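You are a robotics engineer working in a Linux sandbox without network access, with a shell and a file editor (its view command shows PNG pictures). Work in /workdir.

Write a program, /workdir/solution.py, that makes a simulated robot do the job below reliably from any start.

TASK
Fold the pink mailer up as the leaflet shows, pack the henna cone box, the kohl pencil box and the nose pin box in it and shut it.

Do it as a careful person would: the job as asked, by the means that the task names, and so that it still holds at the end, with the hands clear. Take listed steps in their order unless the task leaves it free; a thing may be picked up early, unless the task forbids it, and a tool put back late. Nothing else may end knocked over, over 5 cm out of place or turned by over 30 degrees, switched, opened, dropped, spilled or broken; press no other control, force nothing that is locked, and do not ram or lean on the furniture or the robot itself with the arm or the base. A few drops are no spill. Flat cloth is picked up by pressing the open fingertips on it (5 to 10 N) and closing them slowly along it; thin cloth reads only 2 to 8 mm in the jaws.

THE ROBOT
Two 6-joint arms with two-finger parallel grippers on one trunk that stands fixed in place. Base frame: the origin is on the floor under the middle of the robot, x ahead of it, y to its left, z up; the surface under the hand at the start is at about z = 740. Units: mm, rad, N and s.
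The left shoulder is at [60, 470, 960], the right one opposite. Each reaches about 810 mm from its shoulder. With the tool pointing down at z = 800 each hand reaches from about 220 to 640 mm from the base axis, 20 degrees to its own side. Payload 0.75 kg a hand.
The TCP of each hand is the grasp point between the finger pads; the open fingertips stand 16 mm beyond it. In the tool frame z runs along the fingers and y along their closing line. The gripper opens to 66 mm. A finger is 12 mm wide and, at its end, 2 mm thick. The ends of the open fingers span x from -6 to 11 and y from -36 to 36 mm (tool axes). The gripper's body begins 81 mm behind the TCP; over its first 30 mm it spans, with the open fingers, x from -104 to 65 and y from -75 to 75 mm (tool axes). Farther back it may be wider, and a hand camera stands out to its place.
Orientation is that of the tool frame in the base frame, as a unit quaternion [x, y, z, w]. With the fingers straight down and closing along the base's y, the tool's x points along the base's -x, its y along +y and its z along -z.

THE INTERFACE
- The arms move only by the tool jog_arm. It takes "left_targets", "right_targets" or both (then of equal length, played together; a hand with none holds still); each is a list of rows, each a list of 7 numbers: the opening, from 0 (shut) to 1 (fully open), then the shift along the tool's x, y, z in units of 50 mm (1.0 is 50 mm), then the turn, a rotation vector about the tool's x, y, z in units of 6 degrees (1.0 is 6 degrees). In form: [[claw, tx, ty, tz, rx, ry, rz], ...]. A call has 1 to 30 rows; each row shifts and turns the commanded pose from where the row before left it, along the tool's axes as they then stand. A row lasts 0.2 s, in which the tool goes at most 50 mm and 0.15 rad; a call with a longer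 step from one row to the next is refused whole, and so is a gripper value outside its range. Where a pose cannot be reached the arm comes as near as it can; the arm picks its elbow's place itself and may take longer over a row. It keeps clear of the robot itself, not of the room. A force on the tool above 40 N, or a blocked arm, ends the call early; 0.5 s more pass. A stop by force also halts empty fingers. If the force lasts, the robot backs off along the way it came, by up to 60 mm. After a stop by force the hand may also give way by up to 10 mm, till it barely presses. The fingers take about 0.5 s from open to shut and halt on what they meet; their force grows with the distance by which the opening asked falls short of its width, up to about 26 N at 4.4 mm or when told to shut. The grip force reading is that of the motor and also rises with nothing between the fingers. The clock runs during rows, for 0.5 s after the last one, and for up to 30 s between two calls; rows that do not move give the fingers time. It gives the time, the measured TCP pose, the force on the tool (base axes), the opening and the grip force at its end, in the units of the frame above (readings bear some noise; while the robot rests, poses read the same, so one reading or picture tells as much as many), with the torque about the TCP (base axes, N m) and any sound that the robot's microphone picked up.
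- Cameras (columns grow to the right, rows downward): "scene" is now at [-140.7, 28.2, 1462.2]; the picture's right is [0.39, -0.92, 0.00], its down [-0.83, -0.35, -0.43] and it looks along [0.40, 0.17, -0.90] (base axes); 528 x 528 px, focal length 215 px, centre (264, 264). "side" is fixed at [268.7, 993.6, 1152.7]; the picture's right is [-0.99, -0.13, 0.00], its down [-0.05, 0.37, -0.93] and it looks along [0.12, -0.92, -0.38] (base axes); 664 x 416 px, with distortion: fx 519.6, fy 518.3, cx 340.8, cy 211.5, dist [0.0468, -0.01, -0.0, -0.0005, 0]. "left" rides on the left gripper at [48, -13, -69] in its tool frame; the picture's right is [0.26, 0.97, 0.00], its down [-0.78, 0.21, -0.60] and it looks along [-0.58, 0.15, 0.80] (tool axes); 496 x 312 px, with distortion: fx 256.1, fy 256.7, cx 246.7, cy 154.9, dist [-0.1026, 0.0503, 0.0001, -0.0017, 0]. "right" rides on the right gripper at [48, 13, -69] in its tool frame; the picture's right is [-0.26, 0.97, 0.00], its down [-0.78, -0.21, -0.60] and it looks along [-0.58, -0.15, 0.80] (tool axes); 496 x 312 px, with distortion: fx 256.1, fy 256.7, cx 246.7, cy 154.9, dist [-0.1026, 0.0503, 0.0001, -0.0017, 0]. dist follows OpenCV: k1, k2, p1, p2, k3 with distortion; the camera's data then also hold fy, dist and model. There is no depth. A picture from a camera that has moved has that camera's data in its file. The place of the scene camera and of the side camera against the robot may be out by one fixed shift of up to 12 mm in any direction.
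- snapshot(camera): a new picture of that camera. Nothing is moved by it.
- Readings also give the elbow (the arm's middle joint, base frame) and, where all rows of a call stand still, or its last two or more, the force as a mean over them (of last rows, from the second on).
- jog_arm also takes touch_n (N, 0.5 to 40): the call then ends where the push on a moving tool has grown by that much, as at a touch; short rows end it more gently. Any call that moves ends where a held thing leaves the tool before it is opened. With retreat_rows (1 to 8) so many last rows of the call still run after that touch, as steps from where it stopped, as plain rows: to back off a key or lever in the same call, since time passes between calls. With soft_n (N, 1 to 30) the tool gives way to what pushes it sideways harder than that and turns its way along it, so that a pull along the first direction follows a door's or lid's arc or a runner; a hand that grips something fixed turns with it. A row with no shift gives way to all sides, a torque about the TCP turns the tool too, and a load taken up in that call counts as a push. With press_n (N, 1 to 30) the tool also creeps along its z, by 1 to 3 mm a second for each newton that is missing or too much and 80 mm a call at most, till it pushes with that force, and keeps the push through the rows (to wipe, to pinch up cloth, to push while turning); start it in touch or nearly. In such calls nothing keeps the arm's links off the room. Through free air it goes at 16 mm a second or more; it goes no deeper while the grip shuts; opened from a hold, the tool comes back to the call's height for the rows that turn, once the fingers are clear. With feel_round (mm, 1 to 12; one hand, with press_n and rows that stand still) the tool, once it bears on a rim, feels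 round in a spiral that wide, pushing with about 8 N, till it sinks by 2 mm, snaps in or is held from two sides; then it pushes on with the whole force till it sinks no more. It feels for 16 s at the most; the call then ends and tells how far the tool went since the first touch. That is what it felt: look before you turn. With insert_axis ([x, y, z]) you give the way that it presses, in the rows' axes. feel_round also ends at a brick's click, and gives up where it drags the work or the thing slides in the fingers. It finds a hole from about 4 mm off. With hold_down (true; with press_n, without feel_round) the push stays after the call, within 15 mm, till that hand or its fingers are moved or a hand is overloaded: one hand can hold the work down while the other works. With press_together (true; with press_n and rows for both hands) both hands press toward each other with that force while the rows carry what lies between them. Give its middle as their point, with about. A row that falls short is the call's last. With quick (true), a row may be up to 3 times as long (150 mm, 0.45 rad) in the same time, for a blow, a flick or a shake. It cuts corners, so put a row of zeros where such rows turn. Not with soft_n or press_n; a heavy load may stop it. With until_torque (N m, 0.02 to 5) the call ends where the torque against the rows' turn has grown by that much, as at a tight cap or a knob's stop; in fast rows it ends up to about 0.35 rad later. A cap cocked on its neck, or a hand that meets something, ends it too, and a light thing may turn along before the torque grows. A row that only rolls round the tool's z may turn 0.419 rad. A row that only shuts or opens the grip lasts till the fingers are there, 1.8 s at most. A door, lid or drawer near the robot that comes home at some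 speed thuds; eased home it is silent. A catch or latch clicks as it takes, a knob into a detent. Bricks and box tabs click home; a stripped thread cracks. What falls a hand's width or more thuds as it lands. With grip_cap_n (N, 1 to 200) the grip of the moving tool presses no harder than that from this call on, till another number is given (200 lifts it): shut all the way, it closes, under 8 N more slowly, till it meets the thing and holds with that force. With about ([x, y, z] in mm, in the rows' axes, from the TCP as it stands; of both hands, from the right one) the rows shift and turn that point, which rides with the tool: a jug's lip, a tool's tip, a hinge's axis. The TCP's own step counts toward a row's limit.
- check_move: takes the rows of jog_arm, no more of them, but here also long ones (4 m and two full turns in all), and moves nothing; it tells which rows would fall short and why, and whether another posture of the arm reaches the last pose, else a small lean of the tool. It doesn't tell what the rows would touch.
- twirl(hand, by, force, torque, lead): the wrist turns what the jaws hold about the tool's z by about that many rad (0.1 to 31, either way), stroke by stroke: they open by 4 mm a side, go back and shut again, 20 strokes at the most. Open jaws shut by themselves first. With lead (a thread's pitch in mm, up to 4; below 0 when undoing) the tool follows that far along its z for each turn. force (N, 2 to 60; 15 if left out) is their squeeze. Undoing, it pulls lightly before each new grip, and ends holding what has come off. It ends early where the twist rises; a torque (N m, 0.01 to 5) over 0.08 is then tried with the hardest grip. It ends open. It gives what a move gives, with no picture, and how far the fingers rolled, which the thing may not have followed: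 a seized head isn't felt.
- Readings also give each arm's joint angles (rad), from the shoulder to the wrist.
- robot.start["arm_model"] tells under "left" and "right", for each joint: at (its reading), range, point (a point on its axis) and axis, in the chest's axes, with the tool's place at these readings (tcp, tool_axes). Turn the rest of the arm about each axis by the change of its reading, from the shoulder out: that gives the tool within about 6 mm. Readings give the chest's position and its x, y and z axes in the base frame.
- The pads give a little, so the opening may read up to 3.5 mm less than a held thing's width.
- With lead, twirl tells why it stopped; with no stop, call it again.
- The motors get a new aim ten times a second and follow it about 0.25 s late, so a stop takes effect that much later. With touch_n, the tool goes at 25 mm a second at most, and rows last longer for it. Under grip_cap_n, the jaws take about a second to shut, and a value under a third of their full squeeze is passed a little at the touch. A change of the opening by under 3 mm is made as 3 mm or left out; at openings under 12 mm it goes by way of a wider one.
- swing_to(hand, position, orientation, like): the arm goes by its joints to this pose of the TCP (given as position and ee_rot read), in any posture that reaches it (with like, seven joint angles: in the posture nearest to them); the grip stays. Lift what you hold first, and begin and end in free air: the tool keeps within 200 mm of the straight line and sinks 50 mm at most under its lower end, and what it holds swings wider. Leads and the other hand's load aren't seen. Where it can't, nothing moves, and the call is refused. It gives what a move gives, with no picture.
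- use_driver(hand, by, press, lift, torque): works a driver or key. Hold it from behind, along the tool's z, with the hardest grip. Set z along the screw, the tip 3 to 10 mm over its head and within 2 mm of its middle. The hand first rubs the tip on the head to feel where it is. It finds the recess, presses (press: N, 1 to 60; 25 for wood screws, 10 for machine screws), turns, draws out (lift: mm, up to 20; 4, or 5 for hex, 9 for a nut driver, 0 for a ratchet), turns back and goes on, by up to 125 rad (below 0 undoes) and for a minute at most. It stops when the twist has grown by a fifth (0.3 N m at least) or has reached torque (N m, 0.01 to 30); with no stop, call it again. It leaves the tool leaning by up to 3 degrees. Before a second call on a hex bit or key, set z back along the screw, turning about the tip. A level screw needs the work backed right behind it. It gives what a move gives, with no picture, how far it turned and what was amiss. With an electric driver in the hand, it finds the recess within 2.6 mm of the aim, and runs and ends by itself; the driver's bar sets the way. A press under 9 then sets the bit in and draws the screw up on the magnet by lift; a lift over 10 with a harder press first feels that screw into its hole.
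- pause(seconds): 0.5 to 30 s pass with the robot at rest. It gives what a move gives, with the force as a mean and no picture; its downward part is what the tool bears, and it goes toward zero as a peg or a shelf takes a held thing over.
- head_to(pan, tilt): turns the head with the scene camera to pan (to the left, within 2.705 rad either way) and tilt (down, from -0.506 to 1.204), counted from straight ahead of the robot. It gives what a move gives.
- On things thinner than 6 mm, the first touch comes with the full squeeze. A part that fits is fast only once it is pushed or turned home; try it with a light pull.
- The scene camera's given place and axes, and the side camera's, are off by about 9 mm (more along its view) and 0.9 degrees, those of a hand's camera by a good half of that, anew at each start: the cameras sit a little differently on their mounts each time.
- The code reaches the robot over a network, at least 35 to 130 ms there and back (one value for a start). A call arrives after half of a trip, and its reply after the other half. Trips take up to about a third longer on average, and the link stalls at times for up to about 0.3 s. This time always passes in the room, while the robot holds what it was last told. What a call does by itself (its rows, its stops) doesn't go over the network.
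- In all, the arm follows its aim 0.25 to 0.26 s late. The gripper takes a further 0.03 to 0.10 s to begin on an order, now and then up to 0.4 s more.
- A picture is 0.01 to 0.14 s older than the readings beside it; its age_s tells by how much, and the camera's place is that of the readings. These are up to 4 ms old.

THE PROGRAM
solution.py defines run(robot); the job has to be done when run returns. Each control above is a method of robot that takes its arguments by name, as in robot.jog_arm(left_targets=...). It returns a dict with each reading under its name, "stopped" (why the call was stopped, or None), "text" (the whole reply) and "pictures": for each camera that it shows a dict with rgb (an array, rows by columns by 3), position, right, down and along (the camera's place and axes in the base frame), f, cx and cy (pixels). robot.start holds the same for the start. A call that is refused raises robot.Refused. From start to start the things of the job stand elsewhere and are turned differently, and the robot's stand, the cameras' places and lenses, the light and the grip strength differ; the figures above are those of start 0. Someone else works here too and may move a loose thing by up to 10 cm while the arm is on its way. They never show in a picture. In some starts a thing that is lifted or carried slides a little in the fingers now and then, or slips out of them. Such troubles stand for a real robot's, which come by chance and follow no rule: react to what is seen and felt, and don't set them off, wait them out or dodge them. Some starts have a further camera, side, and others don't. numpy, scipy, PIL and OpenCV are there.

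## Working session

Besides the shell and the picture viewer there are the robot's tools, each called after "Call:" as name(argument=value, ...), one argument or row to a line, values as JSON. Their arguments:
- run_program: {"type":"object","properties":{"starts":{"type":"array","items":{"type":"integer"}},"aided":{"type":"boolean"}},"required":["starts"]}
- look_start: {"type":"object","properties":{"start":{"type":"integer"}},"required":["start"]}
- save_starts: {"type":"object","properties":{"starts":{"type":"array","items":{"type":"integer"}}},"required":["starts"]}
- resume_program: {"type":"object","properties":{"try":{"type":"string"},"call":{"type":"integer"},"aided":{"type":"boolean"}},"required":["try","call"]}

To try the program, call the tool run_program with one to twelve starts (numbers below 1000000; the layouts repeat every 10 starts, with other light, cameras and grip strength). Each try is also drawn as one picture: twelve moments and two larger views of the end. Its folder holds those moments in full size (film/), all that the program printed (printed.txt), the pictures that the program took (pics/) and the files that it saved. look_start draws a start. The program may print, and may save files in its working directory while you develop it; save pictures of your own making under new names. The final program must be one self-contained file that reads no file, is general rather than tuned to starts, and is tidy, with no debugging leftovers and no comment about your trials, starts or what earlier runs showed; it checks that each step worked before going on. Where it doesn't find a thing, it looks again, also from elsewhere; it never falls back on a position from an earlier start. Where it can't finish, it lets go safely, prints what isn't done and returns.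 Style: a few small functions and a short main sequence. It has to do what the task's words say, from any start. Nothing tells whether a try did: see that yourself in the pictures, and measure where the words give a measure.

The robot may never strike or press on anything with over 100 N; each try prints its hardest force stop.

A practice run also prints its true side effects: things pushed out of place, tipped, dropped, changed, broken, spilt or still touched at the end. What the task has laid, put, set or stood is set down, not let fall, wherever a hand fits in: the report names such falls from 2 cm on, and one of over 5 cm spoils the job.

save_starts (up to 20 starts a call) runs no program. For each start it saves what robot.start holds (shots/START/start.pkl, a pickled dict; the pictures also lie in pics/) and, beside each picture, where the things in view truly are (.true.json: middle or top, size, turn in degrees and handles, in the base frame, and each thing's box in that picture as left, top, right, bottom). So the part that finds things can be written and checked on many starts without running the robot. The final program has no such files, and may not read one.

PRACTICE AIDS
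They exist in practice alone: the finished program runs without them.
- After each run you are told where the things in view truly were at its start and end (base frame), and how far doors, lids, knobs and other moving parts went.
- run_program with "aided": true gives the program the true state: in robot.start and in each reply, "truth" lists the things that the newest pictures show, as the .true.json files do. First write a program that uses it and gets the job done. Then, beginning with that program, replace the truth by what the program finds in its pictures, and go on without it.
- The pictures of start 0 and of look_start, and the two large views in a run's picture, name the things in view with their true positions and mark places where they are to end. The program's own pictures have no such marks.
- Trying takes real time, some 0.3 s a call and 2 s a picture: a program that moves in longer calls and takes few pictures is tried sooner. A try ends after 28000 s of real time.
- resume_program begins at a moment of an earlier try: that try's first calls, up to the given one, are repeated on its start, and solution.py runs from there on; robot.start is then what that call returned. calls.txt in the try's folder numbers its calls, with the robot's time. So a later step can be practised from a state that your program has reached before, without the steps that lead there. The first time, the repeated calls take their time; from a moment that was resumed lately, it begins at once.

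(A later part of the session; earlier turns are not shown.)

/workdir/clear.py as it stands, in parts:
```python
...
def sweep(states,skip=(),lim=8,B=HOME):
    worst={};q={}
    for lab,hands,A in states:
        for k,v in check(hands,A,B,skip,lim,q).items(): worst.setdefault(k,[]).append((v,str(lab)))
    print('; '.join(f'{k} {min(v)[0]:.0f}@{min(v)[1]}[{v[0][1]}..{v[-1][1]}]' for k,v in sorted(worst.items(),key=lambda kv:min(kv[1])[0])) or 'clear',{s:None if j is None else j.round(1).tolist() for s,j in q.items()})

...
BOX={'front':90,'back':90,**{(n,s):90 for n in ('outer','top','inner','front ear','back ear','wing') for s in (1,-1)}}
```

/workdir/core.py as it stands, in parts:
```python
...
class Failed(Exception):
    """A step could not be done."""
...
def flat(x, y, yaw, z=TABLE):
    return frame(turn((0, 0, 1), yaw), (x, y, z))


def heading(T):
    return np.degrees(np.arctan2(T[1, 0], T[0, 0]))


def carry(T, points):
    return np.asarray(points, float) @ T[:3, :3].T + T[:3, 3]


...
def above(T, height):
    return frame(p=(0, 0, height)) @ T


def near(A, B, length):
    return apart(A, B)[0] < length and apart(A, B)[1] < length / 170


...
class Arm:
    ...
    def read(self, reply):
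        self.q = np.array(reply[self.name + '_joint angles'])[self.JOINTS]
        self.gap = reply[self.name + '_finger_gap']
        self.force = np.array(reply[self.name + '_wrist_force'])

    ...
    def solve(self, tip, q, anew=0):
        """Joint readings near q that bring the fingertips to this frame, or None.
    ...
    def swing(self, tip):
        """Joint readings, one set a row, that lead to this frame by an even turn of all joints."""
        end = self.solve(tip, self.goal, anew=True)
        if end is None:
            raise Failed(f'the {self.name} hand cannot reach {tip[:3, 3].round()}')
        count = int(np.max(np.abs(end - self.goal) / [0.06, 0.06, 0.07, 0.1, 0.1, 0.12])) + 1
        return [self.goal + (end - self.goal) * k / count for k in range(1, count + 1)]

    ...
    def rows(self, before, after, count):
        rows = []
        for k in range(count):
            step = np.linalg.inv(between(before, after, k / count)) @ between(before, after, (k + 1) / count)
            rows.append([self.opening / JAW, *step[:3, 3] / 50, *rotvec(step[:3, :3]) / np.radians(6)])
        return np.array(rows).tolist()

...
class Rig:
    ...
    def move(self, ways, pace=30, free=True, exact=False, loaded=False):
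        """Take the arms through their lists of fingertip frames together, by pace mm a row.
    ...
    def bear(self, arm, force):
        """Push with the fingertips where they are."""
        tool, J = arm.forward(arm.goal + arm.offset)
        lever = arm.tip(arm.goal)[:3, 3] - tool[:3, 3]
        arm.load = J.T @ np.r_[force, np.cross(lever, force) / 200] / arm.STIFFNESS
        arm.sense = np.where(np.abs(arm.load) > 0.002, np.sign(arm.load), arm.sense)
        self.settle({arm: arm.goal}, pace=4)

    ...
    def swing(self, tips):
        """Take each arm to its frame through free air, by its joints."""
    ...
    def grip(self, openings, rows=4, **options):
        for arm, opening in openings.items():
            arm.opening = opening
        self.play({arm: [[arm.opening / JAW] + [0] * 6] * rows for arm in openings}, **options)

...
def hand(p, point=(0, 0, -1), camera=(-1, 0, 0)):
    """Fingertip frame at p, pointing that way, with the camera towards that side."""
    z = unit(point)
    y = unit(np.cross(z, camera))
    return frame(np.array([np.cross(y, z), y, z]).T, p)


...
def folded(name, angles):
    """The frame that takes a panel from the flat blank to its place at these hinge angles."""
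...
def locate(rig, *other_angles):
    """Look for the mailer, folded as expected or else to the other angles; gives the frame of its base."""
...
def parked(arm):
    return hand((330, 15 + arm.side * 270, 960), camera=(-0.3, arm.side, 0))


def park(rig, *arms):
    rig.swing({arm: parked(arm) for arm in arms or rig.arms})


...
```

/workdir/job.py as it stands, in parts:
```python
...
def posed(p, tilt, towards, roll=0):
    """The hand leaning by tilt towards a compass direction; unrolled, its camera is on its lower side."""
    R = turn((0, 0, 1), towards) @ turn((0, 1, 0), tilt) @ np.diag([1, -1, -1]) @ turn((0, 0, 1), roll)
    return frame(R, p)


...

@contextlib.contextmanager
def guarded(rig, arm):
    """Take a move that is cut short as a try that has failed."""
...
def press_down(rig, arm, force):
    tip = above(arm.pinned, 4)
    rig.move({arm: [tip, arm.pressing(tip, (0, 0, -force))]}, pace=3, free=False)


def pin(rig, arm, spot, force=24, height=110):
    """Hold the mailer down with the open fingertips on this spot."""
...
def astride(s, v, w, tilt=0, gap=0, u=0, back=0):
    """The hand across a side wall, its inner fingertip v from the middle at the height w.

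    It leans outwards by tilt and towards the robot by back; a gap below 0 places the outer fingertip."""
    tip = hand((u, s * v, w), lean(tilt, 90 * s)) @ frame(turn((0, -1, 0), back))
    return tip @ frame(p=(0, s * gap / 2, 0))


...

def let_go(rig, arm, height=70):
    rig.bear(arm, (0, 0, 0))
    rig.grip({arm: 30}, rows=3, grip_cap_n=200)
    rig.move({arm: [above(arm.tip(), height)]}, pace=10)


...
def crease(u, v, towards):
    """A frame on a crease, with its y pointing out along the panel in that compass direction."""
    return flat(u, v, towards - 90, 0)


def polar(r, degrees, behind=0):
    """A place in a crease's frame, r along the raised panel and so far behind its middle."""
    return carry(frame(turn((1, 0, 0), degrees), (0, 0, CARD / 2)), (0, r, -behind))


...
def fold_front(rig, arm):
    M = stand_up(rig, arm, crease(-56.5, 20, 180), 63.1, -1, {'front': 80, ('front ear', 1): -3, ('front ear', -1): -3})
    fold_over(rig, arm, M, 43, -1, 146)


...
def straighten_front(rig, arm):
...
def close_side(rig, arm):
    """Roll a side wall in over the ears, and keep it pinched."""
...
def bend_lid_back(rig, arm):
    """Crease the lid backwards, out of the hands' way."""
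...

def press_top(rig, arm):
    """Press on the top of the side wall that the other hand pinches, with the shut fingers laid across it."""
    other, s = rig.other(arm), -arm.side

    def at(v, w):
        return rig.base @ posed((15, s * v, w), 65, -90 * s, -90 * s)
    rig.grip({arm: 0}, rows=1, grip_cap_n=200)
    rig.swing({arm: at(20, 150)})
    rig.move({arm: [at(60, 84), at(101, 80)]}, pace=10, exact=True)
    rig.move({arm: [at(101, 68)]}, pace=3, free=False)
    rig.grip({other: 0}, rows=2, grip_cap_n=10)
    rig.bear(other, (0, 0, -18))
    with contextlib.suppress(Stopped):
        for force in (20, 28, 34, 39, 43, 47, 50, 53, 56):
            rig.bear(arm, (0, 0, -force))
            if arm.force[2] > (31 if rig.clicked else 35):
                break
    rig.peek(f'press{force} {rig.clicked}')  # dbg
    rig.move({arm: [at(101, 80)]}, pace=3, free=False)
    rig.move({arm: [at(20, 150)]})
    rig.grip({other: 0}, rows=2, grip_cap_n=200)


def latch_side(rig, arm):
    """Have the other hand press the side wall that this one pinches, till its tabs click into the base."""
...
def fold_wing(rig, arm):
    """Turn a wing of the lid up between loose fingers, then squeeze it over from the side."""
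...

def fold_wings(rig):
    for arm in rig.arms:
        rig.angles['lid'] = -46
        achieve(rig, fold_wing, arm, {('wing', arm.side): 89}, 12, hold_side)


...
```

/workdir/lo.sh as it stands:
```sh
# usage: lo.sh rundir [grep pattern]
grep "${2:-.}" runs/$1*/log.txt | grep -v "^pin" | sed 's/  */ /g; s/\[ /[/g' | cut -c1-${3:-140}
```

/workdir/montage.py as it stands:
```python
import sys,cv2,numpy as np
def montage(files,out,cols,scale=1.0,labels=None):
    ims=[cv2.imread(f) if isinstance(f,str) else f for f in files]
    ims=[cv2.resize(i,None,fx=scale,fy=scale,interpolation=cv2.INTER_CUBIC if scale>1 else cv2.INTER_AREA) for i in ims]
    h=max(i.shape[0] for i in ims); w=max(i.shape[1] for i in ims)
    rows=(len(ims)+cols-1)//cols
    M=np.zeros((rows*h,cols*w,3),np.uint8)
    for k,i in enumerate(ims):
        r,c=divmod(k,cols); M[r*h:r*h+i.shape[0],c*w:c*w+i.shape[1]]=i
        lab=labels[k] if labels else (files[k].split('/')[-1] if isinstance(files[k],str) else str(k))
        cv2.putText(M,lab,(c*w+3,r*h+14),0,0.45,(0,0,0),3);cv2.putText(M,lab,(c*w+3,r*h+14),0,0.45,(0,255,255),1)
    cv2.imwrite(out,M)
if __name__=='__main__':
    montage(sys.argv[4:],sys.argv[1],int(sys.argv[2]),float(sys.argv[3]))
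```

Call:
run_program(
  starts=[22,23,24,25],
  aided=true,
)

```text
start 22: the program ran to its end; ended at 1209 s after 741 calls; force stops 1, the hardest at 40 N; side effects: eid box right roll is still touched; picture: runs/080_start22/film.png
truly, at the start (base frame, mm): pink mailer middle [353.0, 43.0, 741.0], turned -121.0 degrees; henna cone box middle [608.0, 468.0, 749.0], turned -180.0 degrees; pink mailer inside top [356.0, 41.0, 743.0], turned -121.0 degrees; kohl pencil box middle [442.0, -181.0, 751.0], turned 23.0 degrees; nose pin box middle [610.0, -107.0, 751.0], turned -59.0 degrees; pink mailer left front ear middle [339.0, 190.0, 741.0], turned to -0.0 degrees (shut 90.0, open 0.0); pink mailer left outer wall middle [419.0, 155.0, 741.0], turned to -0.0 degrees (shut 90.0, open 0.0); pink mailer left wall top middle [437.0, 185.0, 741.0], turned to 0.0 degrees (shut 90.0, open 0.0); pink mailer left inner wall middle [454.0, 214.0, 741.0], turned to 0.0 degrees (shut 90.0, open 0.0); pink mailer left back ear middle [488.0, 102.0, 741.0], turned to 0.0 degrees (shut 90.0, open 0.0); pink mailer front wall middle [277.0, 87.0, 741.0], turned to 0.0 degrees (shut 90.0, open 0.0); pink mailer right outer wall middle [287.0, -69.0, 741.0], turned to -0.0 degrees (shut 90.0, open 0.0); pink mailer right wall top middle [269.0, -99.0, 741.0], turned to -0.0 degrees (shut 90.0, open 0.0); pink mailer right inner wall middle [251.0, -129.0, 741.0], turned to -0.0 degrees (shut 90.0, open 0.0); pink mailer back wall middle [429.0, -2.0, 741.0], turned to -0.0 degrees (shut 90.0, open 0.0); pink mailer right back ear middle [366.0, -105.0, 741.0], turned to -0.0 degrees (shut 90.0, open 0.0)
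truly, at the end (base frame, mm): pink mailer middle [330.0, 25.0, 748.0], turned -79.0 degrees; henna cone box middle [608.0, 468.0, 749.0], turned -180.0 degrees; pink mailer inside top [334.0, 26.0, 749.0], turned -79.0 degrees; kohl pencil box middle [322.0, -343.0, 748.0], turned 90.0 degrees; nose pin box middle [565.0, -262.0, 749.0], turned -179.0 degrees; pink mailer right wall top middle [347.0, -65.0, 816.0], turned to 87.3 degrees (shut 90.0, open 0.0); pink mailer right inner wall middle [347.0, -63.0, 785.0], turned to 92.1 degrees (shut 90.0, open 0.0); pink mailer right outer wall middle [348.0, -70.0, 784.0], turned to 89.6 degrees (shut 90.0, open 0.0); pink mailer right front ear middle [317.0, -73.0, 782.0], turned to 89.5 degrees (shut 90.0, open 0.0); pink mailer right lid wing middle [451.0, -58.0, 847.0], turned to 0.1 degrees (shut 90.0, open 0.0); pink mailer back wall middle [385.0, 38.0, 781.0], turned to 89.2 degrees (shut 90.0, open 0.0); pink mailer front wall middle [273.0, 15.0, 778.0], turned to 89.4 degrees (shut 90.0, open 0.0); pink mailer lid middle [429.0, 50.0, 841.0], turned to -58.1 degrees (shut 90.0, open 0.0); pink mailer left wall top middle [309.0, 121.0, 806.0], turned to 83.3 degrees (shut 90.0, open 0.0); pink mailer left inner wall middle [311.0, 116.0, 776.0], turned to 96.0 degrees (shut 90.0, open 0.0); pink mailer left outer wall middle [310.0, 123.0, 774.0], turned to 89.6 degrees (shut 90.0, open 0.0)
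truly, parts that move: pink mailer left front ear turns from 90 (shut) to 0 (open) degrees: -0 at the start, -11 to 139.1 on the way, 89.5 at the end; pink mailer left outer wall turns from 90 (shut) to 0 (open) degrees: -0 at the start, -0 to 91.2 on the way, 89.6 at the end; pink mailer left wall top turns from 90 (shut) to 0 (open) degrees: 0 at the start, -2.9 to 84.9 on the way, 83.3 at the end; pink mailer left inner wall turns from 90 (shut) to 0 (open) degrees: 0 at the start, -0.1 to 134.4 on the way, 96 at the end; pink mailer left back ear turns from 90 (shut) to 0 (open) degrees: 0 at the start, 0 to 153.2 on the way, 89.5 at the end; pink mailer front wall turns from 90 (shut) to 0 (open) degrees: 0 at the start, 0 to 140.2 on the way, 89.4 at the end; pink mailer right outer wall turns from 90 (shut) to 0 (open) degrees: -0 at the start, -0 to 90.5 on the way, 89.6 at the end; pink mailer right wall top turns from 90 (shut) to 0 (open) degrees: -0 at the start, -3.2 to 89.9 on the way, 87.3 at the end
Stopped: a move was cut short: stopped in row 4 (left hand): the force on the tool passed its limit at 40 N (the readings are from after the stop); the commanded pose is now the measured one. Not done: folding the back and side walls, folding the wings, packing the boxes, shutting the lid.

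start 23: the program ran to its end; ended at 1319 s after 802 calls; force stops 1, the hardest at 42 N; side effects: none; picture: runs/080_start23/film.png
truly, at the start (base frame, mm): pink mailer middle [340.0, -124.0, 741.0], turned -73.0 degrees; henna cone box middle [592.0, 347.0, 749.0], turned 103.0 degrees; pink mailer inside top [344.0, -123.0, 743.0], turned -73.0 degrees; kohl pencil box middle [602.0, -350.0, 748.0], turned -88.0 degrees; nose pin box middle [503.0, -296.0, 749.0], turned 0.0 degrees; pink mailer right inner wall middle [400.0, -314.0, 741.0], turned to 0.0 degrees (shut 90.0, open 0.0); scrap tray middle [423.0, -470.0, 751.0], turned -90.0 degrees; pink mailer right wall top middle [389.0, -281.0, 741.0], turned to 0.0 degrees (shut 90.0, open 0.0); pierced copper dome middle [543.0, -500.0, 769.0], turned 90.0 degrees; pink mailer right outer wall middle [379.0, -248.0, 741.0], turned to -0.0 degrees (shut 90.0, open 0.0); pink mailer right back ear middle [459.0, -212.0, 741.0], turned to 0.0 degrees (shut 90.0, open 0.0); pink mailer left back ear middle [386.0, 16.0, 741.0], turned to 0.0 degrees (shut 90.0, open 0.0); pink mailer left outer wall middle [301.0, 0.0, 741.0], turned to -0.0 degrees (shut 90.0, open 0.0); pink mailer left wall top middle [290.0, 33.0, 741.0], turned to 0.0 degrees (shut 90.0, open 0.0); pink mailer left inner wall middle [280.0, 66.0, 741.0], turned to 0.0 degrees (shut 90.0, open 0.0); pink mailer left lid wing middle [473.0, 34.0, 741.0], turned to 0.0 degrees (shut 90.0, open 0.0)
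truly, at the end (base frame, mm): pink mailer middle [372.0, 7.0, 741.0], turned -95.0 degrees; henna cone box middle [592.0, 347.0, 749.0], turned 103.0 degrees; pink mailer inside top [376.0, 7.0, 743.0], turned -95.0 degrees; nose pin box middle [325.0, -410.0, 749.0], turned 85.0 degrees; pink mailer right wall top middle [364.0, -88.0, 805.0], turned to 88.0 degrees (shut 90.0, open 0.0); pink mailer right inner wall middle [364.0, -84.0, 774.0], turned to 91.3 degrees (shut 90.0, open 0.0); pink mailer right outer wall middle [363.0, -91.0, 773.0], turned to 89.6 degrees (shut 90.0, open 0.0); pink mailer right back ear middle [395.0, -90.0, 772.0], turned to 89.5 degrees (shut 90.0, open 0.0); pink mailer right lid wing middle [465.0, -112.0, 835.0], turned to 1.2 degrees (shut 90.0, open 0.0); pink mailer front wall middle [316.0, 12.0, 773.0], turned to 89.4 degrees (shut 90.0, open 0.0); pink mailer lid middle [475.0, -2.0, 835.0], turned to -55.8 degrees (shut 90.0, open 0.0); pink mailer back wall middle [429.0, 2.0, 773.0], turned to 89.2 degrees (shut 90.0, open 0.0); pink mailer left lid wing middle [485.0, 108.0, 835.0], turned to 0.2 degrees (shut 90.0, open 0.0); pink mailer left wall top middle [381.0, 102.0, 806.0], turned to 73.2 degrees (shut 90.0, open 0.0); pink mailer tuck flap middle [544.0, -8.0, 880.0], turned to -0.0 degrees (shut 90.0, open 0.0); pink mailer left inner wall middle [381.0, 98.0, 775.0], turned to 105.9 degrees (shut 90.0, open 0.0)
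truly, parts that move: pink mailer right inner wall turns from 90 (shut) to 0 (open) degrees: 0 at the start, -0.7 to 139.2 on the way, 91.3 at the end; pink mailer right wall top turns from 90 (shut) to 0 (open) degrees: 0 at the start, -1.3 to 90.6 on the way, 88 at the end; pink mailer right outer wall turns from 90 (shut) to 0 (open) degrees: -0 at the start, -0 to 90.5 on the way, 89.6 at the end; pink mailer right back ear turns from 90 (shut) to 0 (open) degrees: 0 at the start, 0 to 155.5 on the way, 89.5 at the end; pink mailer left back ear turns from 90 (shut) to 0 (open) degrees: 0 at the start, 0 to 156.7 on the way, 89.5 at the end; pink mailer left outer wall turns from 90 (shut) to 0 (open) degrees: -0 at the start, -0 to 91.3 on the way, 89.8 at the end; pink mailer left wall top turns from 90 (shut) to 0 (open) degrees: 0 at the start, 0 to 80.2 on the way, 73.2 at the end; pink mailer left inner wall turns from 90 (shut) to 0 (open) degrees: 0 at the start, 0 to 131.4 on the way, 105.9 at the end
Stopped: the left hand cannot reach [492.  99. 837.]. Not done: folding the wings, packing the boxes, shutting the lid.

start 24: the program ran to its end; ended at 1094 s after 676 calls; force stops 1, the hardest at 40 N; side effects: eid box right roll is still touched; eid box right inner is still touched; picture: runs/080_start24/film.png
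truly, at the start (base frame, mm): pink mailer middle [342.0, 54.0, 741.0], turned -75.0 degrees; henna cone box middle [564.0, 334.0, 749.0], turned -67.0 degrees; pink mailer inside top [345.0, 55.0, 743.0], turned -75.0 degrees; kohl pencil box middle [605.0, -302.0, 748.0], turned -153.0 degrees; nose pin box middle [474.0, -277.0, 749.0], turned -56.0 degrees; pink mailer right inner wall middle [392.0, -138.0, 741.0], turned to 0.0 degrees (shut 90.0, open 0.0); pink mailer right wall top middle [383.0, -105.0, 741.0], turned to 0.0 degrees (shut 90.0, open 0.0); pink mailer right outer wall middle [374.0, -72.0, 741.0], turned to -0.0 degrees (shut 90.0, open 0.0); pink mailer right front ear middle [288.0, -84.0, 741.0], turned to -0.0 degrees (shut 90.0, open 0.0); pink mailer right back ear middle [456.0, -40.0, 741.0], turned to 0.0 degrees (shut 90.0, open 0.0); pink mailer right lid wing middle [539.0, -8.0, 741.0], turned to 0.0 degrees (shut 90.0, open 0.0); pink mailer left front ear middle [227.0, 149.0, 741.0], turned to -0.0 degrees (shut 90.0, open 0.0); pink mailer front wall middle [257.0, 32.0, 741.0], turned to 0.0 degrees (shut 90.0, open 0.0); pink mailer left outer wall middle [309.0, 180.0, 741.0], turned to -0.0 degrees (shut 90.0, open 0.0); pink mailer left wall top middle [300.0, 214.0, 741.0], turned to 0.0 degrees (shut 90.0, open 0.0); pink mailer back wall middle [427.0, 76.0, 741.0], turned to -0.0 degrees (shut 90.0, open 0.0)
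truly, at the end (base frame, mm): pink mailer middle [329.0, 7.0, 773.0], turned -81.0 degrees; henna cone box middle [564.0, 334.0, 749.0], turned -67.0 degrees; pink mailer inside top [332.0, 8.0, 774.0], turned -81.0 degrees; kohl pencil box middle [605.0, -302.0, 748.0], turned -153.0 degrees; nose pin box middle [474.0, -277.0, 749.0], turned -56.0 degrees; pink mailer right wall top middle [340.0, -62.0, 863.0], turned to 87.4 degrees (shut 90.0, open 0.0); pink mailer right outer wall middle [342.0, -76.0, 835.0], turned to 89.6 degrees (shut 90.0, open 0.0); pink mailer right inner wall middle [341.0, -69.0, 833.0], turned to 91.9 degrees (shut 90.0, open 0.0); pink mailer right front ear middle [310.0, -78.0, 832.0], turned to 89.5 degrees (shut 90.0, open 0.0); pink mailer right lid wing middle [442.0, -50.0, 899.0], turned to 0.8 degrees (shut 90.0, open 0.0); pink mailer back wall middle [383.0, 26.0, 803.0], turned to 89.0 degrees (shut 90.0, open 0.0); pink mailer front wall middle [271.0, 7.0, 802.0], turned to 89.3 degrees (shut 90.0, open 0.0); pink mailer lid middle [425.0, 53.0, 863.0], turned to -53.2 degrees (shut 90.0, open 0.0); pink mailer left wall top middle [311.0, 116.0, 802.0], turned to 84.4 degrees (shut 90.0, open 0.0); pink mailer left inner wall middle [313.0, 102.0, 775.0], turned to 94.9 degrees (shut 90.0, open 0.0); pink mailer tuck flap middle [488.0, 80.0, 909.0], turned to -0.1 degrees (shut 90.0, open 0.0)
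truly, parts that move: pink mailer right inner wall turns from 90 (shut) to 0 (open) degrees: 0 at the start, 0 to 139.1 on the way, 91.9 at the end; pink mailer right wall top turns from 90 (shut) to 0 (open) degrees: 0 at the start, -1.6 to 89.2 on the way, 87.4 at the end; pink mailer right outer wall turns from 90 (shut) to 0 (open) degrees: -0 at the start, -0 to 90.5 on the way, 89.6 at the end; pink mailer right front ear turns from 90 (shut) to 0 (open) degrees: -0 at the start, -14.5 to 148.3 on the way, 89.5 at the end; pink mailer right back ear turns from 90 (shut) to 0 (open) degrees: 0 at the start, 0 to 157.6 on the way, 89.6 at the end; pink mailer right lid wing turns from 90 (shut) to 0 (open) degrees: 0 at the start, 0 to 1 on the way, 0.8 at the end; pink mailer left front ear turns from 90 (shut) to 0 (open) degrees: -0 at the start, -15.6 to 142.1 on the way, 89.5 at the end; pink mailer front wall turns from 90 (shut) to 0 (open) degrees: 0 at the start, 0 to 141.9 on the way, 89.3 at the end
Stopped: a move was cut short: stopped in row 4 (left hand): the force on the tool passed its limit at 40 N (the readings are from after the stop); the commanded pose is now the measured one. Not done: folding the back and side walls, folding the wings, packing the boxes, shutting the lid.

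start 25: the program ran to its end; ended at 1651 s after 1004 calls; force stops 0; side effects: none; picture: runs/080_start25/film.png
truly, at the start (base frame, mm): pink mailer middle [317.0, 130.0, 741.0], turned -60.0 degrees; henna cone box middle [349.0, 485.0, 749.0], turned 52.0 degrees; pink mailer inside top [321.0, 132.0, 743.0], turned -60.0 degrees; kohl pencil box middle [323.0, -151.0, 748.0], turned 146.0 degrees; nose pin box middle [515.0, -154.0, 749.0], turned -10.0 degrees; pink mailer right front ear middle [302.0, -18.0, 741.0], turned to -0.0 degrees (shut 90.0, open 0.0); pink mailer left lid wing middle [414.0, 312.0, 741.0], turned to 0.0 degrees (shut 90.0, open 0.0); pink mailer right outer wall middle [382.0, 17.0, 741.0], turned to -0.0 degrees (shut 90.0, open 0.0); pink mailer right wall top middle [399.0, -13.0, 741.0], turned to 0.0 degrees (shut 90.0, open 0.0); pink mailer right inner wall middle [416.0, -43.0, 741.0], turned to 0.0 degrees (shut 90.0, open 0.0); pink mailer front wall middle [241.0, 86.0, 741.0], turned to 0.0 degrees (shut 90.0, open 0.0); pink mailer left back ear middle [333.0, 277.0, 741.0], turned to 0.0 degrees (shut 90.0, open 0.0); pink mailer lid middle [468.0, 216.0, 741.0], turned to -0.0 degrees (shut 90.0, open 0.0); pink mailer tuck flap middle [540.0, 258.0, 741.0], turned to -0.0 degrees (shut 90.0, open 0.0); pink mailer right back ear middle [452.0, 69.0, 741.0], turned to 0.0 degrees (shut 90.0, open 0.0); pink mailer back wall middle [394.0, 174.0, 741.0], turned to -0.0 degrees (shut 90.0, open 0.0)
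truly, at the end (base frame, mm): pink mailer middle [289.0, 45.0, 741.0], turned -62.0 degrees; henna cone box middle [288.0, 51.0, 768.0], turned 115.0 degrees; kohl pencil box middle [291.0, 44.0, 751.0], turned -65.0 degrees; nose pin box middle [288.0, 49.0, 786.0], turned 111.0 degrees; pink mailer right lid wing middle [369.0, -10.0, 864.0], turned to 91.1 degrees (shut 90.0, open 0.0); pink mailer right wall top middle [333.0, -39.0, 805.0], turned to 86.1 degrees (shut 90.0, open 0.0); pink mailer right outer wall middle [335.0, -42.0, 773.0], turned to 89.6 degrees (shut 90.0, open 0.0); pink mailer right inner wall middle [331.0, -35.0, 774.0], turned to 93.3 degrees (shut 90.0, open 0.0); pink mailer lid middle [349.0, 77.0, 858.0], turned to -13.7 degrees (shut 90.0, open 0.0); pink mailer tuck flap middle [340.0, 73.0, 929.0], turned to 64.6 degrees (shut 90.0, open 0.0); pink mailer front wall middle [239.0, 19.0, 773.0], turned to 89.6 degrees (shut 90.0, open 0.0); pink mailer back wall middle [338.0, 72.0, 773.0], turned to 90.7 degrees (shut 90.0, open 0.0); pink mailer left lid wing middle [288.0, 144.0, 864.0], turned to 89.6 degrees (shut 90.0, open 0.0); pink mailer left wall top middle [244.0, 130.0, 805.0], turned to 79.7 degrees (shut 90.0, open 0.0); pink mailer left inner wall middle [246.0, 126.0, 775.0], turned to 99.6 degrees (shut 90.0, open 0.0); pink mailer left front ear middle [216.0, 115.0, 772.0], turned to 89.5 degrees (shut 90.0, open 0.0)
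truly, parts that move: pink mailer right front ear turns from 90 (shut) to 0 (open) degrees: -0 at the start, -14.7 to 142.3 on the way, 89.5 at the end; pink mailer left lid wing turns from 90 (shut) to 0 (open) degrees: 0 at the start, 0 to 155.6 on the way, 89.6 at the end; pink mailer right outer wall turns from 90 (shut) to 0 (open) degrees: -0 at the start, -0 to 90.4 on the way, 89.6 at the end; pink mailer right wall top turns from 90 (shut) to 0 (open) degrees: 0 at the start, 0 to 90.6 on the way, 86.1 at the end; pink mailer right inner wall turns from 90 (shut) to 0 (open) degrees: 0 at the start, -0.9 to 111.4 on the way, 93.3 at the end; pink mailer front wall turns from 90 (shut) to 0 (open) degrees: 0 at the start, 0 to 142 on the way, 89.6 at the end; pink mailer left back ear turns from 90 (shut) to 0 (open) degrees: 0 at the start, -0.1 to 155.7 on the way, 89.5 at the end; pink mailer lid turns from 90 (shut) to 0 (open) degrees: -0 at the start, -96.6 to 4.4 on the way, -13.7 at the end
Stopped: the left hand cannot reach [331. 222. 885.]. Not done: shutting the lid.
```

```bash
cd /workdir; for s in 22 23 24; do echo "== $s"; sh lo.sh 080_start$s "press\|closed\|STOP\|slip\|LOC\|JUMP\|lies\|line \|failed" 150; done; echo == 25; sh lo.sh 080_start25 "press\|closed\|STOP\|slip\|LOC\|JUMP\|lies" 150; sh lo.sh 080_start25 | sed -n '/== pack/,$p' | grep -v "^ *[~^]"
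```

```text
== 22
lies kohl pencil box 9635 1.0
lies nose pin box 10285 1.0
[18] closed [366.4 8.1 -1.5] Li=122 Lo=90 Lt=57 Lfe=90 F [3 -2 -1] [-1 1 18] gap 8 2
[20] press34 True [364.7 9.9 -1.9] Lt=82 Li=98 back=83 lid=-59 Rfe=69 F [7 -7 11] [3 6 31] gap 9 0
[24] closed [366.3 13.1 -0.8] Ri=129 Rt=41 F [2 -2 17] [0 8 2] gap 8 13
[25] press39 True [366.5 9.8 0.3] Rt=90 Ri=91 back=89 F [7 -10 34] [6 6 13] gap 0 9
 File "/workdir/job.py", line 803, in run
 File "/workdir/job.py", line 669, in fold_walls
 File "/workdir/job.py", line 641, in latch_side
 press_top(rig, rig.other(arm))
 File "/workdir/job.py", line 634, in press_top
 File "/workdir/core.py", line 308, in move
 File "/workdir/core.py", line 268, in play
[26] failed [332.2 28.2 10.6] F [3 -12 -6] [-5 21 9] gap 0 11
== 23
lies nose pin box 10118 1.0
slip 8
slip 5
slip 1
slip 2
[19] closed [369.3 6.1 -6.1] Lfe=90 Li=122 Lo=90 Lt=58 front=84 F [3 -7 0] [-1 -3 18] gap 8 2
[21] press47 True [369.3 12. -5.9] Li=100 Lt=80 lid=-56 Rfe=66 F [0 1 3] [0 0 0] gap 9 0
[25] closed [372.6 13.9 -4.5] Ri=124 Rt=55 Lbe=90 F [2 1 0] [-1 3 0] gap 8 9
[26] press39 True [375.4 9.9 -5. ] Rt=90 Ri=90 back=89 front=89 F [4 -6 33] [7 7 11] gap 0 9
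 File "/workdir/job.py", line 709, in fold_wings
 File "/workdir/job.py", line 362, in achieve
 File "/workdir/job.py", line 693, in fold_wing
 File "/workdir/core.py", line 304, in move
 File "/workdir/core.py", line 182, in follow
[28] failed [373.8 9.6 -5.3] F [-8 2 1] [3 3 15] gap 44 8
== 24
slip 2
slip 2
slip 1
[17] closed [361.1 9.1 1.1] Li=122 Lo=90 Lt=57 Lfe=90 Rbe=91 F [2 -4 -2] [0 -2 10] gap 8 2
[19] press47 True [359.9 10.1 0.6] Lt=82 Li=98 back=83 lid=-54 Rfe=75 F [8 -10 0] [7 11 38] gap 9 0
slip 2
slip 2
slip 1
slip 1
[23] closed [361.2 19.2 1.1] Ri=126 Rt=50 Lt=86 F [-1 9 0] [3 -6 7] gap 8 10
[24] press43 True [351.5 25.1 2.1] Ri=91 Rt=89 back=89 front=89 Li=95 F [7 -9 32] [3 10 7] gap 0 9
 File "/workdir/job.py", line 803, in run
 File "/workdir/job.py", line 669, in fold_walls
 File "/workdir/job.py", line 641, in latch_side
 press_top(rig, rig.other(arm))
 File "/workdir/job.py", line 634, in press_top
 File "/workdir/core.py", line 308, in move
 File "/workdir/core.py", line 268, in play
[25] failed [327.8 38.2 9.7] F [4 -12 -4] [-6 17 12] gap 0 11
== 25
lies kohl pencil box 11547 1.0
lies nose pin box 12177 1.0
[17] closed [360. 3.9 -3.1] Li=122 Lfe=90 Lo=90 Lt=57 front=83 F [2 -7 -1] [-1 0 15] gap 8 2
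[19] press34 True [362.9 7.9 -2.2] Lt=81 Li=100 back=83 lid=-58 Rfe=80 F [7 -4 8] [3 6 32] gap 9 0
slip 1
[23] closed [365.4 10.8 -0.4] Ri=111 Rt=69 F [3 3 -2] [0 1 0] gap 8 8
[24] press43 True [365.6 9.4 -1.6] Rt=87 Ri=93 back=89 front=89 Lt=81 F [3 -7 36] [9 6 8] gap 0 9
lies kohl pencil box 11595 1.0
lies henna cone box 12275 1.0
lies nose pin box 13098 1.0
slip 4
[29] == pack [363.4 11.7 -1.5] F [1 -1 0] [4 4 1] gap 66 66
 at [364. 14.8 -1. ] err [0.7 3. 0.5] t 1461
top [-4. -96.2 68.7] [0.7 -0.6 21.9]
top [-3.3 -97.1 67.9] [1.2 0.1 21.1]
meas 65 lid -17 None
[30] == raise_lid [364.1 22. -1.1] F [5 -3 1] [1 -1 -2] gap 0 66
 at [364.6 25.9 -0.8] err [0.6 3.1 0.4] t 1504
top [-3.7 -97.7 67.4] [1.4 0.7 20.8]
slip 4
[31] over [366.3 32.7 -1.3] flap=113 lid=-42 F [0 4 6] [1 -1 23] gap 6 66
top [-5. -97.7 68.1] [1.3 -0.9 21.6]
meas 67 flap 63 65.0
[32] == crease_flap [366. 32.8 -1.2] flap=65 F [-1 0 -3] [0 -1 -3] gap 28 66
 at [366. 36.7 -1. ] err [0.6 3.1 0.5] t 1568
top [-13.8 -108.4 40.3] [1.9 0.7 0.5]
[33] over [294.6 37. 26.8] lid=-4 back=91 F [2 -1 1] [1 0 1] gap 0 66
top [-14.1 -108.5 40.2] [1. 0.6 1.2]
meas 69 lid -13 -13.4
top [-5.4 -95.9 68.6] [1.5 2.2 23.6]
Stopped: the left hand cannot reach [331. 222. 885.]. Not done: shutting the lid.
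Traceback (most recent call last):
 File "/workdir/job.py", line 803, in run
 stage(rig)
 File "/workdir/job.py", line 781, in shut
 achieve(rig, step, rig.left, wanted, slack, hold_top)
 File "/workdir/job.py", line 362, in achieve
 step(rig, arm)
 File "/workdir/job.py", line 748, in lower_lid
 rig.swing({arm: first @ frame(p=(0, 0, -75))})
 File "/workdir/core.py", line 361, in swing
 for arm, way in {arm: arm.swing(tip) for arm, tip in tips.items()}.items():
 File "/workdir/core.py", line 175, in swing
 raise Failed(f'the {self.name} hand cannot reach {tip[:3, 3].round()}')
core.Failed: the left hand cannot reach [331. 222. 885.]
[34] failed [289.1 45.1 27.7] lid=-14 F [4 -2 -1] [2 0 24] gap 0 66
```

```bash
cd /workdir && tail -22 runs/080_start22/calls.txt | cut -c1-210; ls runs/080_start22 | grep -v "view\|^s0" ; python montage.py v/a.png 2 0.9 runs/080_start22/s02[56]*.jpg runs/080_start24/s02[45]*.jpg
```

```text
720 1167.8 s jog_arm
721 1172.0 s jog_arm
722 1175.3 s jog_arm
723 1176.0 s jog_arm
724 1176.8 s jog_arm
725 1179.6 s jog_arm
726 1180.6 s jog_arm
727 1183.2 s jog_arm
728 1186.3 s jog_arm
729 1187.7 s jog_arm
730 1188.9 s jog_arm
731 1190.1 s jog_arm
732 1190.2 s snapshot
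733 1196.4 s jog_arm
734 1197.6 s jog_arm
735 1199.2 s jog_arm
736 1199.3 s snapshot
737 1200.7 s jog_arm
738 1203.1 s jog_arm
739 1204.5 s jog_arm
740 1205.7 s jog_arm
741 1208.9 s jog_arm
calls.txt
film
film.png
log.txt
pics
printed.txt
solution.py
state_fold_front_and_ears.pkl
state_get_ready.pkl
state_lay_out.pkl
state_left.pkl
state_prep.pkl
```

View /workdir/v/a.png

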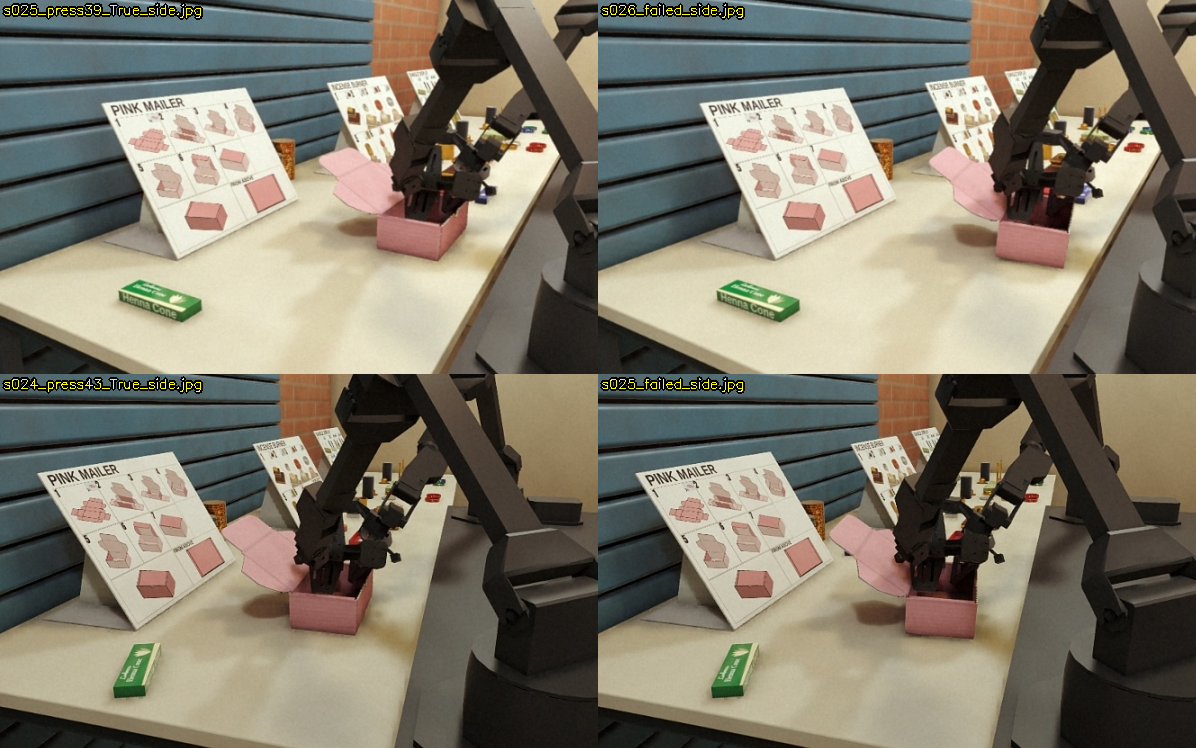

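```bash
cd /workdir && ls runs/080_start22/film runs/080_start22/pics | tail -22 | tr '\n' ' '; python - <<'E'
import cv2,glob
from montage import montage
F=[glob.glob(p)[0] for p in ('runs/080_start22/s025*','runs/080_start22/s026*','runs/080_start25/s024*')]
ims=[np.uint8((cv2.imread(f)[90:310,360:580]/255.)**0.5*255) for f in F] if (np:=__import__('numpy')) else 0
montage(ims,'v/a.png',3,2.0,[f[5:] for f in F])
E
```

```text
707_right.json 707_right.png 718_side.json 718_side.png 721_scene.json 721_scene.png 722_left.json 722_left.png 723_right.json 723_right.png 744_side.json 744_side.png 748_scene.json 748_scene.png 749_left.json 749_left.png 750_right.json 750_right.png 764_side.json 764_side.png 768_side.json 768_side.png 
```

View /workdir/v/a.png

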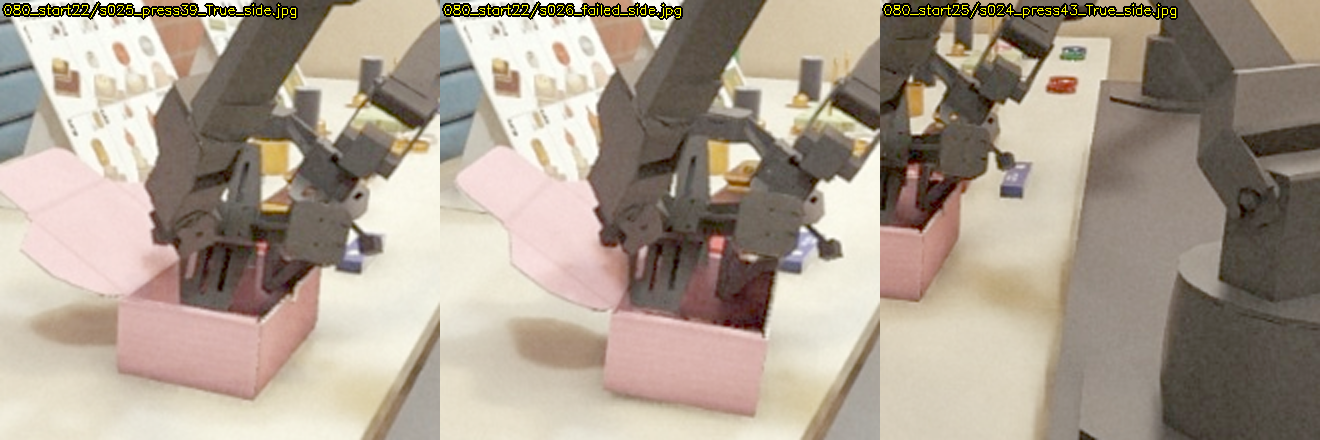

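```bash
cd /workdir
python - <<'E'
s=open('job.py').read()
def rep(a,b):
    global s
    assert s.count(a)==1,a
    s=s.replace(a,b)
a=s.index("@contextlib.contextmanager\ndef hold_top");b=s.index("def let_go(")
s=s[:a]+'''def sideways(arm, v, w):
    """The open hand pointing at its side wall, with the fingertips level."""
    return posed((0, v * arm.side, w), 71, 90 * arm.side)


def square_up(rig):
    """Take the folded mailer between the fingertips of both hands, and set it straight at the place of work.

    Its frame is then known by the right hand's touch."""
    def both(base, v, height=0):
        return {arm: base @ sideways(arm, v, 48 + height) for arm in rig.arms}
    rig.grip({arm: JAW for arm in rig.arms}, rows=1, grip_cap_n=200)
    for _ in range(4):
        before = rig.base
        rig.swing(both(before, 122, 60))
        if near(before, locate(rig), 12):
            break
    for base, v, pace in ((rig.base, 122, 15), (rig.base, 97, 4), (HOME, 97, 4)):
        rig.move({arm: [tip] for arm, tip in both(base, v).items()}, pace, free=False)
    rig.move({rig.left: [both(HOME, 125)[rig.left]]}, pace=4, free=False)
    felt = rig.right.tip() @ np.linalg.inv(sideways(rig.right, 101.3, 0))
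    rig.move({arm: [both(HOME, 125, height)[arm] for height in (0, 60)] for arm in rig.arms}, pace=15, free=False)
    park(rig)
    seen = locate(rig)
    rig.base = flat(seen[0, 3], felt[1, 3], heading(seen))
    print('felt', felt[:2, 3], round(heading(felt), 1), 'seen', seen[:2, 3], round(heading(seen), 1))  # dbg


@contextlib.contextmanager
def hold_top(rig, arm):
    """Press on the narrow top of a side wall, clear of the way of the wing."""
    aim = 93
    for _ in range(4):
        square_up(rig)
        arm.pinned = rig.base @ sideways(arm, aim, 69)
        rig.swing({arm: rig.base @ sideways(arm, 125, 110)})
        rig.move({arm: [above(arm.pinned, 25), above(arm.pinned, 7)]}, pace=8, exact=True)
        press_down(rig, arm, 28)
        _, v, w = np.abs(carry(np.linalg.inv(rig.base), arm.tip()[:3, 3]))
        print('top', aim, carry(np.linalg.inv(rig.base), arm.tip()[:3, 3]), arm.force)  # dbg
        if abs(v - 94) < 2.5 and w > 60:
            break
        aim += np.clip(94 - v, -2, 2)
        leave_top(rig, arm)
    else:
        raise Failed('the mailer cannot be held down')
    yield
    print('top', carry(np.linalg.inv(rig.base), arm.tip()[:3, 3]), arm.force)  # dbg
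    leave_top(rig, arm)


def leave_top(rig, arm):
    rig.move({arm: [above(arm.tip(), 14), rig.base @ sideways(arm, 125, 100)]}, pace=6, free=False)
    park(rig)


'''+s[b:]
a=s.index("def press_top");b=s.index("    with contextlib.suppress(Stopped):\n        for force")
s=s[:a]+'''def press_top(rig, arm):
    """Press on the top of the side wall that the other hand pinches, with the flank of the shut fingers."""
    other, s = rig.other(arm), -arm.side
    rig.grip({arm: 0}, rows=1, grip_cap_n=200)
    rig.bear(other, (0, 0, -18))
    wall = carry(np.linalg.inv(rig.base), other.tip()[:3, 3])[1]

    def at(beyond, w):
        return rig.base @ posed((15, wall + s * beyond, w), 71, -90 * s, -90 * s)
    rig.swing({arm: at(-75, 150)})
    rig.move({arm: [at(-35, 88), at(11, 80)]}, pace=10, exact=True)
    rig.move({arm: [at(11, 68)]}, pace=3, free=False)
    rig.grip({other: 0}, rows=2, grip_cap_n=10)
'''+s[b:]
rep("[at(101, 80)]}, pace=3, free=False)\n    rig.move({arm: [at(20, 150)]})","[at(11, 84)]}, pace=3, free=False)\n    rig.move({arm: [at(-75, 150)]}, pace=15)")
rep("def fold_wings(rig):\n    for arm in rig.arms:\n","def fold_wings(rig):\n    for arm in rig.arms:\n        square_up(rig)\n")
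open('job.py','w').write(s)
E
cat > dry.py <<'E'
from clear import *
import job,types,sys,copy
class Fake(Rig):
    def __init__(s,base):
        Rig.__init__(s,types.SimpleNamespace(start=_st_,pause=lambda **k:0));s.base=base;s.log=[]
        for a in s.arms: a.goal=a.q=a.command=a.solve(parked(a),a.zero,anew=1)
        s.fitted={**BOX,'lid':-55,('wing',1):0,('wing',-1):0}
    def step(s,rows,goals,pace=48):
        for a,q in goals.items(): a.goal=q;rows.setdefault(a,[]).append(0)
        s.log.append([(a.goal,a.opening) for a in s.arms])
    def play(s,rows,**k):
        s.clicked=True
        for a in s.arms: a.q=a.goal;a.gap=max(a.opening,8);a.force=np.array([0,0,36.])
    def peek(s,*a,**k): pass
    mark=peek
import clear;_st_=clear._st
job.locate=lambda rig,*o:rig.base;job.stands=lambda *a:True;job.print=lambda *a:0
def held(h,side):
    def f(r):
        with h(r,r.arms[side]): pass
    return f
def wing(k,lid):
    def f(r): r.fitted['lid']=lid;fold_wing(r,r.arms[k])
    return f
S={'loosen':loosen_front,'pinF':lambda r:pin(r,r.right,posed((50,-30,3),40,-80,180),26,90),'front':lambda r:fold_front(r,r.left),
 'pinR':lambda r:pin(r,r.right,posed((50,-45,3),25,-60,180)),'pinL':lambda r:pin(r,r.left,posed((50,45,3),25,60,180)),
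 'straighten':lambda r:straighten_front(r,r.left),'raise_back':raise_back,'bend':lambda r:bend_lid_back(r,r.right),'square':square_up}
for k,n in enumerate('LR'):
    for f in (fold_front_ear,fold_back_ear,crease_side): S[f.__name__+n]=lambda r,f=f,k=k:f(r,r.arms[k])
    S['close+latch'+n]=lambda r,k=k:(close_side(r,r.arms[k]),latch_side(r,r.arms[k]))
    for lid in (-60,-44): S[f'wing{n}{lid}']=wing(k,lid)
for f in (raise_lid,crease_flap,lower_lid,tuck_flap): S[f.__name__]=lambda r,f=f:f(r,r.left)
def ok(f,d):
    try: r=Fake(HOME@flat(*d,0));f(r);return r
    except Failed as e: return None
if __name__=='__main__':
    for n,f in S.items():
        if sys.argv[1:] and not any(a in n for a in sys.argv[1:]): continue
        bad=[]
        for sx,sy,sw in itertools.product((-1,1),repeat=3):
            if not ok(f,(20*sx,20*sy,8*sw)):
                lim=max([t for t in (0,0.25,0.5,0.75) if ok(f,np.array((20*sx,20*sy,8*sw))*t)],default=-1);bad.append(''.join('-+'[s>0] for s in (sx,sy,sw))+f':{lim}')
        print(n,*bad,flush=True)
E
time python dry.py
```

```text
loosen
pinF
front
pinR +++:0.75
pinL
straighten
raise_back +++:0.75
bend
square -++:0.75
fold_front_earL
fold_back_earL
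crease_sideL
close+latchL
wingL-60 ---:0.25 +--:0 +-+:0.25 ++-:0.25
wingL-44 +--:0.75
fold_front_earR
fold_back_earR +++:0.75
crease_sideR
close+latchR
wingR-60 --+:-1 -+-:-1 -++:-1 +--:-1 +-+:-1 ++-:-1 +++:-1
wingR-44 +++:0.75
raise_lid
crease_flap +--:0.75
lower_lid
tuck_flap +--:0.75
real	0m19.958s
user	0m17.306s
sys	0m0.257s
```

```bash
cd /workdir && cat > t17.py <<'E'
from dry import *
for k in (0,1):
  for lid in (-62,-56,-50):
    r=Fake(HOME@flat(0,0,0,0))
    try: wing(k,lid)(r);e='ok'
    except Failed as x: e=str(x)[-18:]
    Q=np.array([l[k][0] for l in r.log]);print(k,lid,e,len(Q),Q[-1].round(2).tolist(),'min j3',Q[:,2].min().round(2),Q[:,2].argmin(),'j5',Q[:,4].min().round(2),Q[:,4].max().round(2))
print(r.left.range.round(2).tolist())
E
python t17.py
```

```text
0 -62 h [470.  98. 843.] 53 [0.76, 1.04, 0.54, -0.08, 1.72, 0.85] min j3 0.54 52 j5 1.06 1.72
0 -56 ok 125 [0.27, 0.62, 1.79, 1.77, 1.39, -1.45] min j3 0.67 52 j5 0.93 1.64
0 -50 ok 124 [0.28, 0.59, 1.82, 1.78, 1.39, -1.56] min j3 0.88 51 j5 0.79 1.58
1 -62 h [470. -70. 843.] 50 [0.77, 1.06, 0.49, -0.0, 1.66, 0.8] min j3 0.49 49 j5 1.07 1.66
1 -56 h [466. -68. 847.] 51 [0.83, 1.07, 0.46, -0.15, 1.7, 0.92] min j3 0.46 50 j5 0.94 1.7
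1 -50 ok 123 [0.34, 0.61, 1.78, 1.82, 1.34, -1.55] min j3 0.6 50 j5 0.81 1.62
[[-3.05, 3.05], [-1.82, 1.22], [0.03, 3.11], [-3.05, 3.05], [-1.83, 2.2], [-3.05, 3.05]]
```

```bash
cd /workdir && cat > t17.py <<'E'
from dry import *
for s in (1,-1):
 for sk in ((.6,.6),(.6,.1),(.3,.3),(.2,.2),(.1,.1)):
  for lid,d in ((-62,(15,-15*s,-5*s)),(-48,(-15,15*s,5*s))):
    B=HOME@flat(*d,0);Lf=B@folded('lid',{'back':90,'lid':lid})
    def around(a, r=14):
        out = polar(1, a) - polar(0, a)
        return Lf @ crease(176, 86.9 * s, 90 * s) @ hand(polar(r, a), -out - (np.interp(a,(0,105),sk) * s, 0, 0), (-s, 0, 0))
    H=(B@astride(-s,95,36,u=-11,back=30),9);A=lambda a:{**BOX,'lid':lid,('wing',s):a,('wing',-s):0 if s>0 else 90}
    print(s,sk,lid,end=' ');sweep([('in',{s:(around(0,80),44),-s:H},A(0)),('0',{s:(around(0),44),-s:H},A(0))]+[(a,{s:(around(a),8),-s:H},A(a)) for a in range(0,106,15)]+[('out',{s:(around(50,75),22),-s:H},A(50))],skip=['/'+'LR'[s<0]+'w']+['RL'[s<0]+x for x in('tip','fin')],B=B,lim=7)
E
python t17.py | sed 's/{.*//'
```

```text
1 (0.6, 0.6) -62 L IK -99@0[in..105] 
1 (0.6, 0.6) -48 L jump -2@out[60..out] 
1 (0.6, 0.1) -62 L IK -99@0[in..0]; L jump -1@out[out..out] 
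1 (0.6, 0.1) -48 L jump -2@out[60..out] 
1 (0.3, 0.3) -62 L jump -1@out[out..out] 
1 (0.3, 0.3) -48 L jump -2@out[60..out] 
1 (0.2, 0.2) -62 L jump -1@out[out..out] 
1 (0.2, 0.2) -48 L jump -3@out[60..out]; L sing 0@60[60..60] 
1 (0.1, 0.1) -62 L jump -2@out[60..out] 
1 (0.1, 0.1) -48 L IK -99@60[60..60]; L jump -1@out[out..out] 
-1 (0.6, 0.6) -62 R IK -99@0[in..105] 
-1 (0.6, 0.6) -48 R jump -1@out[60..out] 
-1 (0.6, 0.1) -62 R IK -99@0[in..0]; R jump -1@out[out..out] 
-1 (0.6, 0.1) -48 R jump -2@out[60..out] 
-1 (0.3, 0.3) -62 R IK -99@0[0..105] 
-1 (0.3, 0.3) -48 R jump -2@out[60..out] 
-1 (0.2, 0.2) -62 R IK -99@105[105..105] 
-1 (0.2, 0.2) -48 R jump -2@out[60..out]; R sing 0@60[60..60] 
-1 (0.1, 0.1) -62 R jump -1@out[60..out] 
-1 (0.1, 0.1) -48 R jump -1@out[60..out]; R sing 0@60[60..out] 
```

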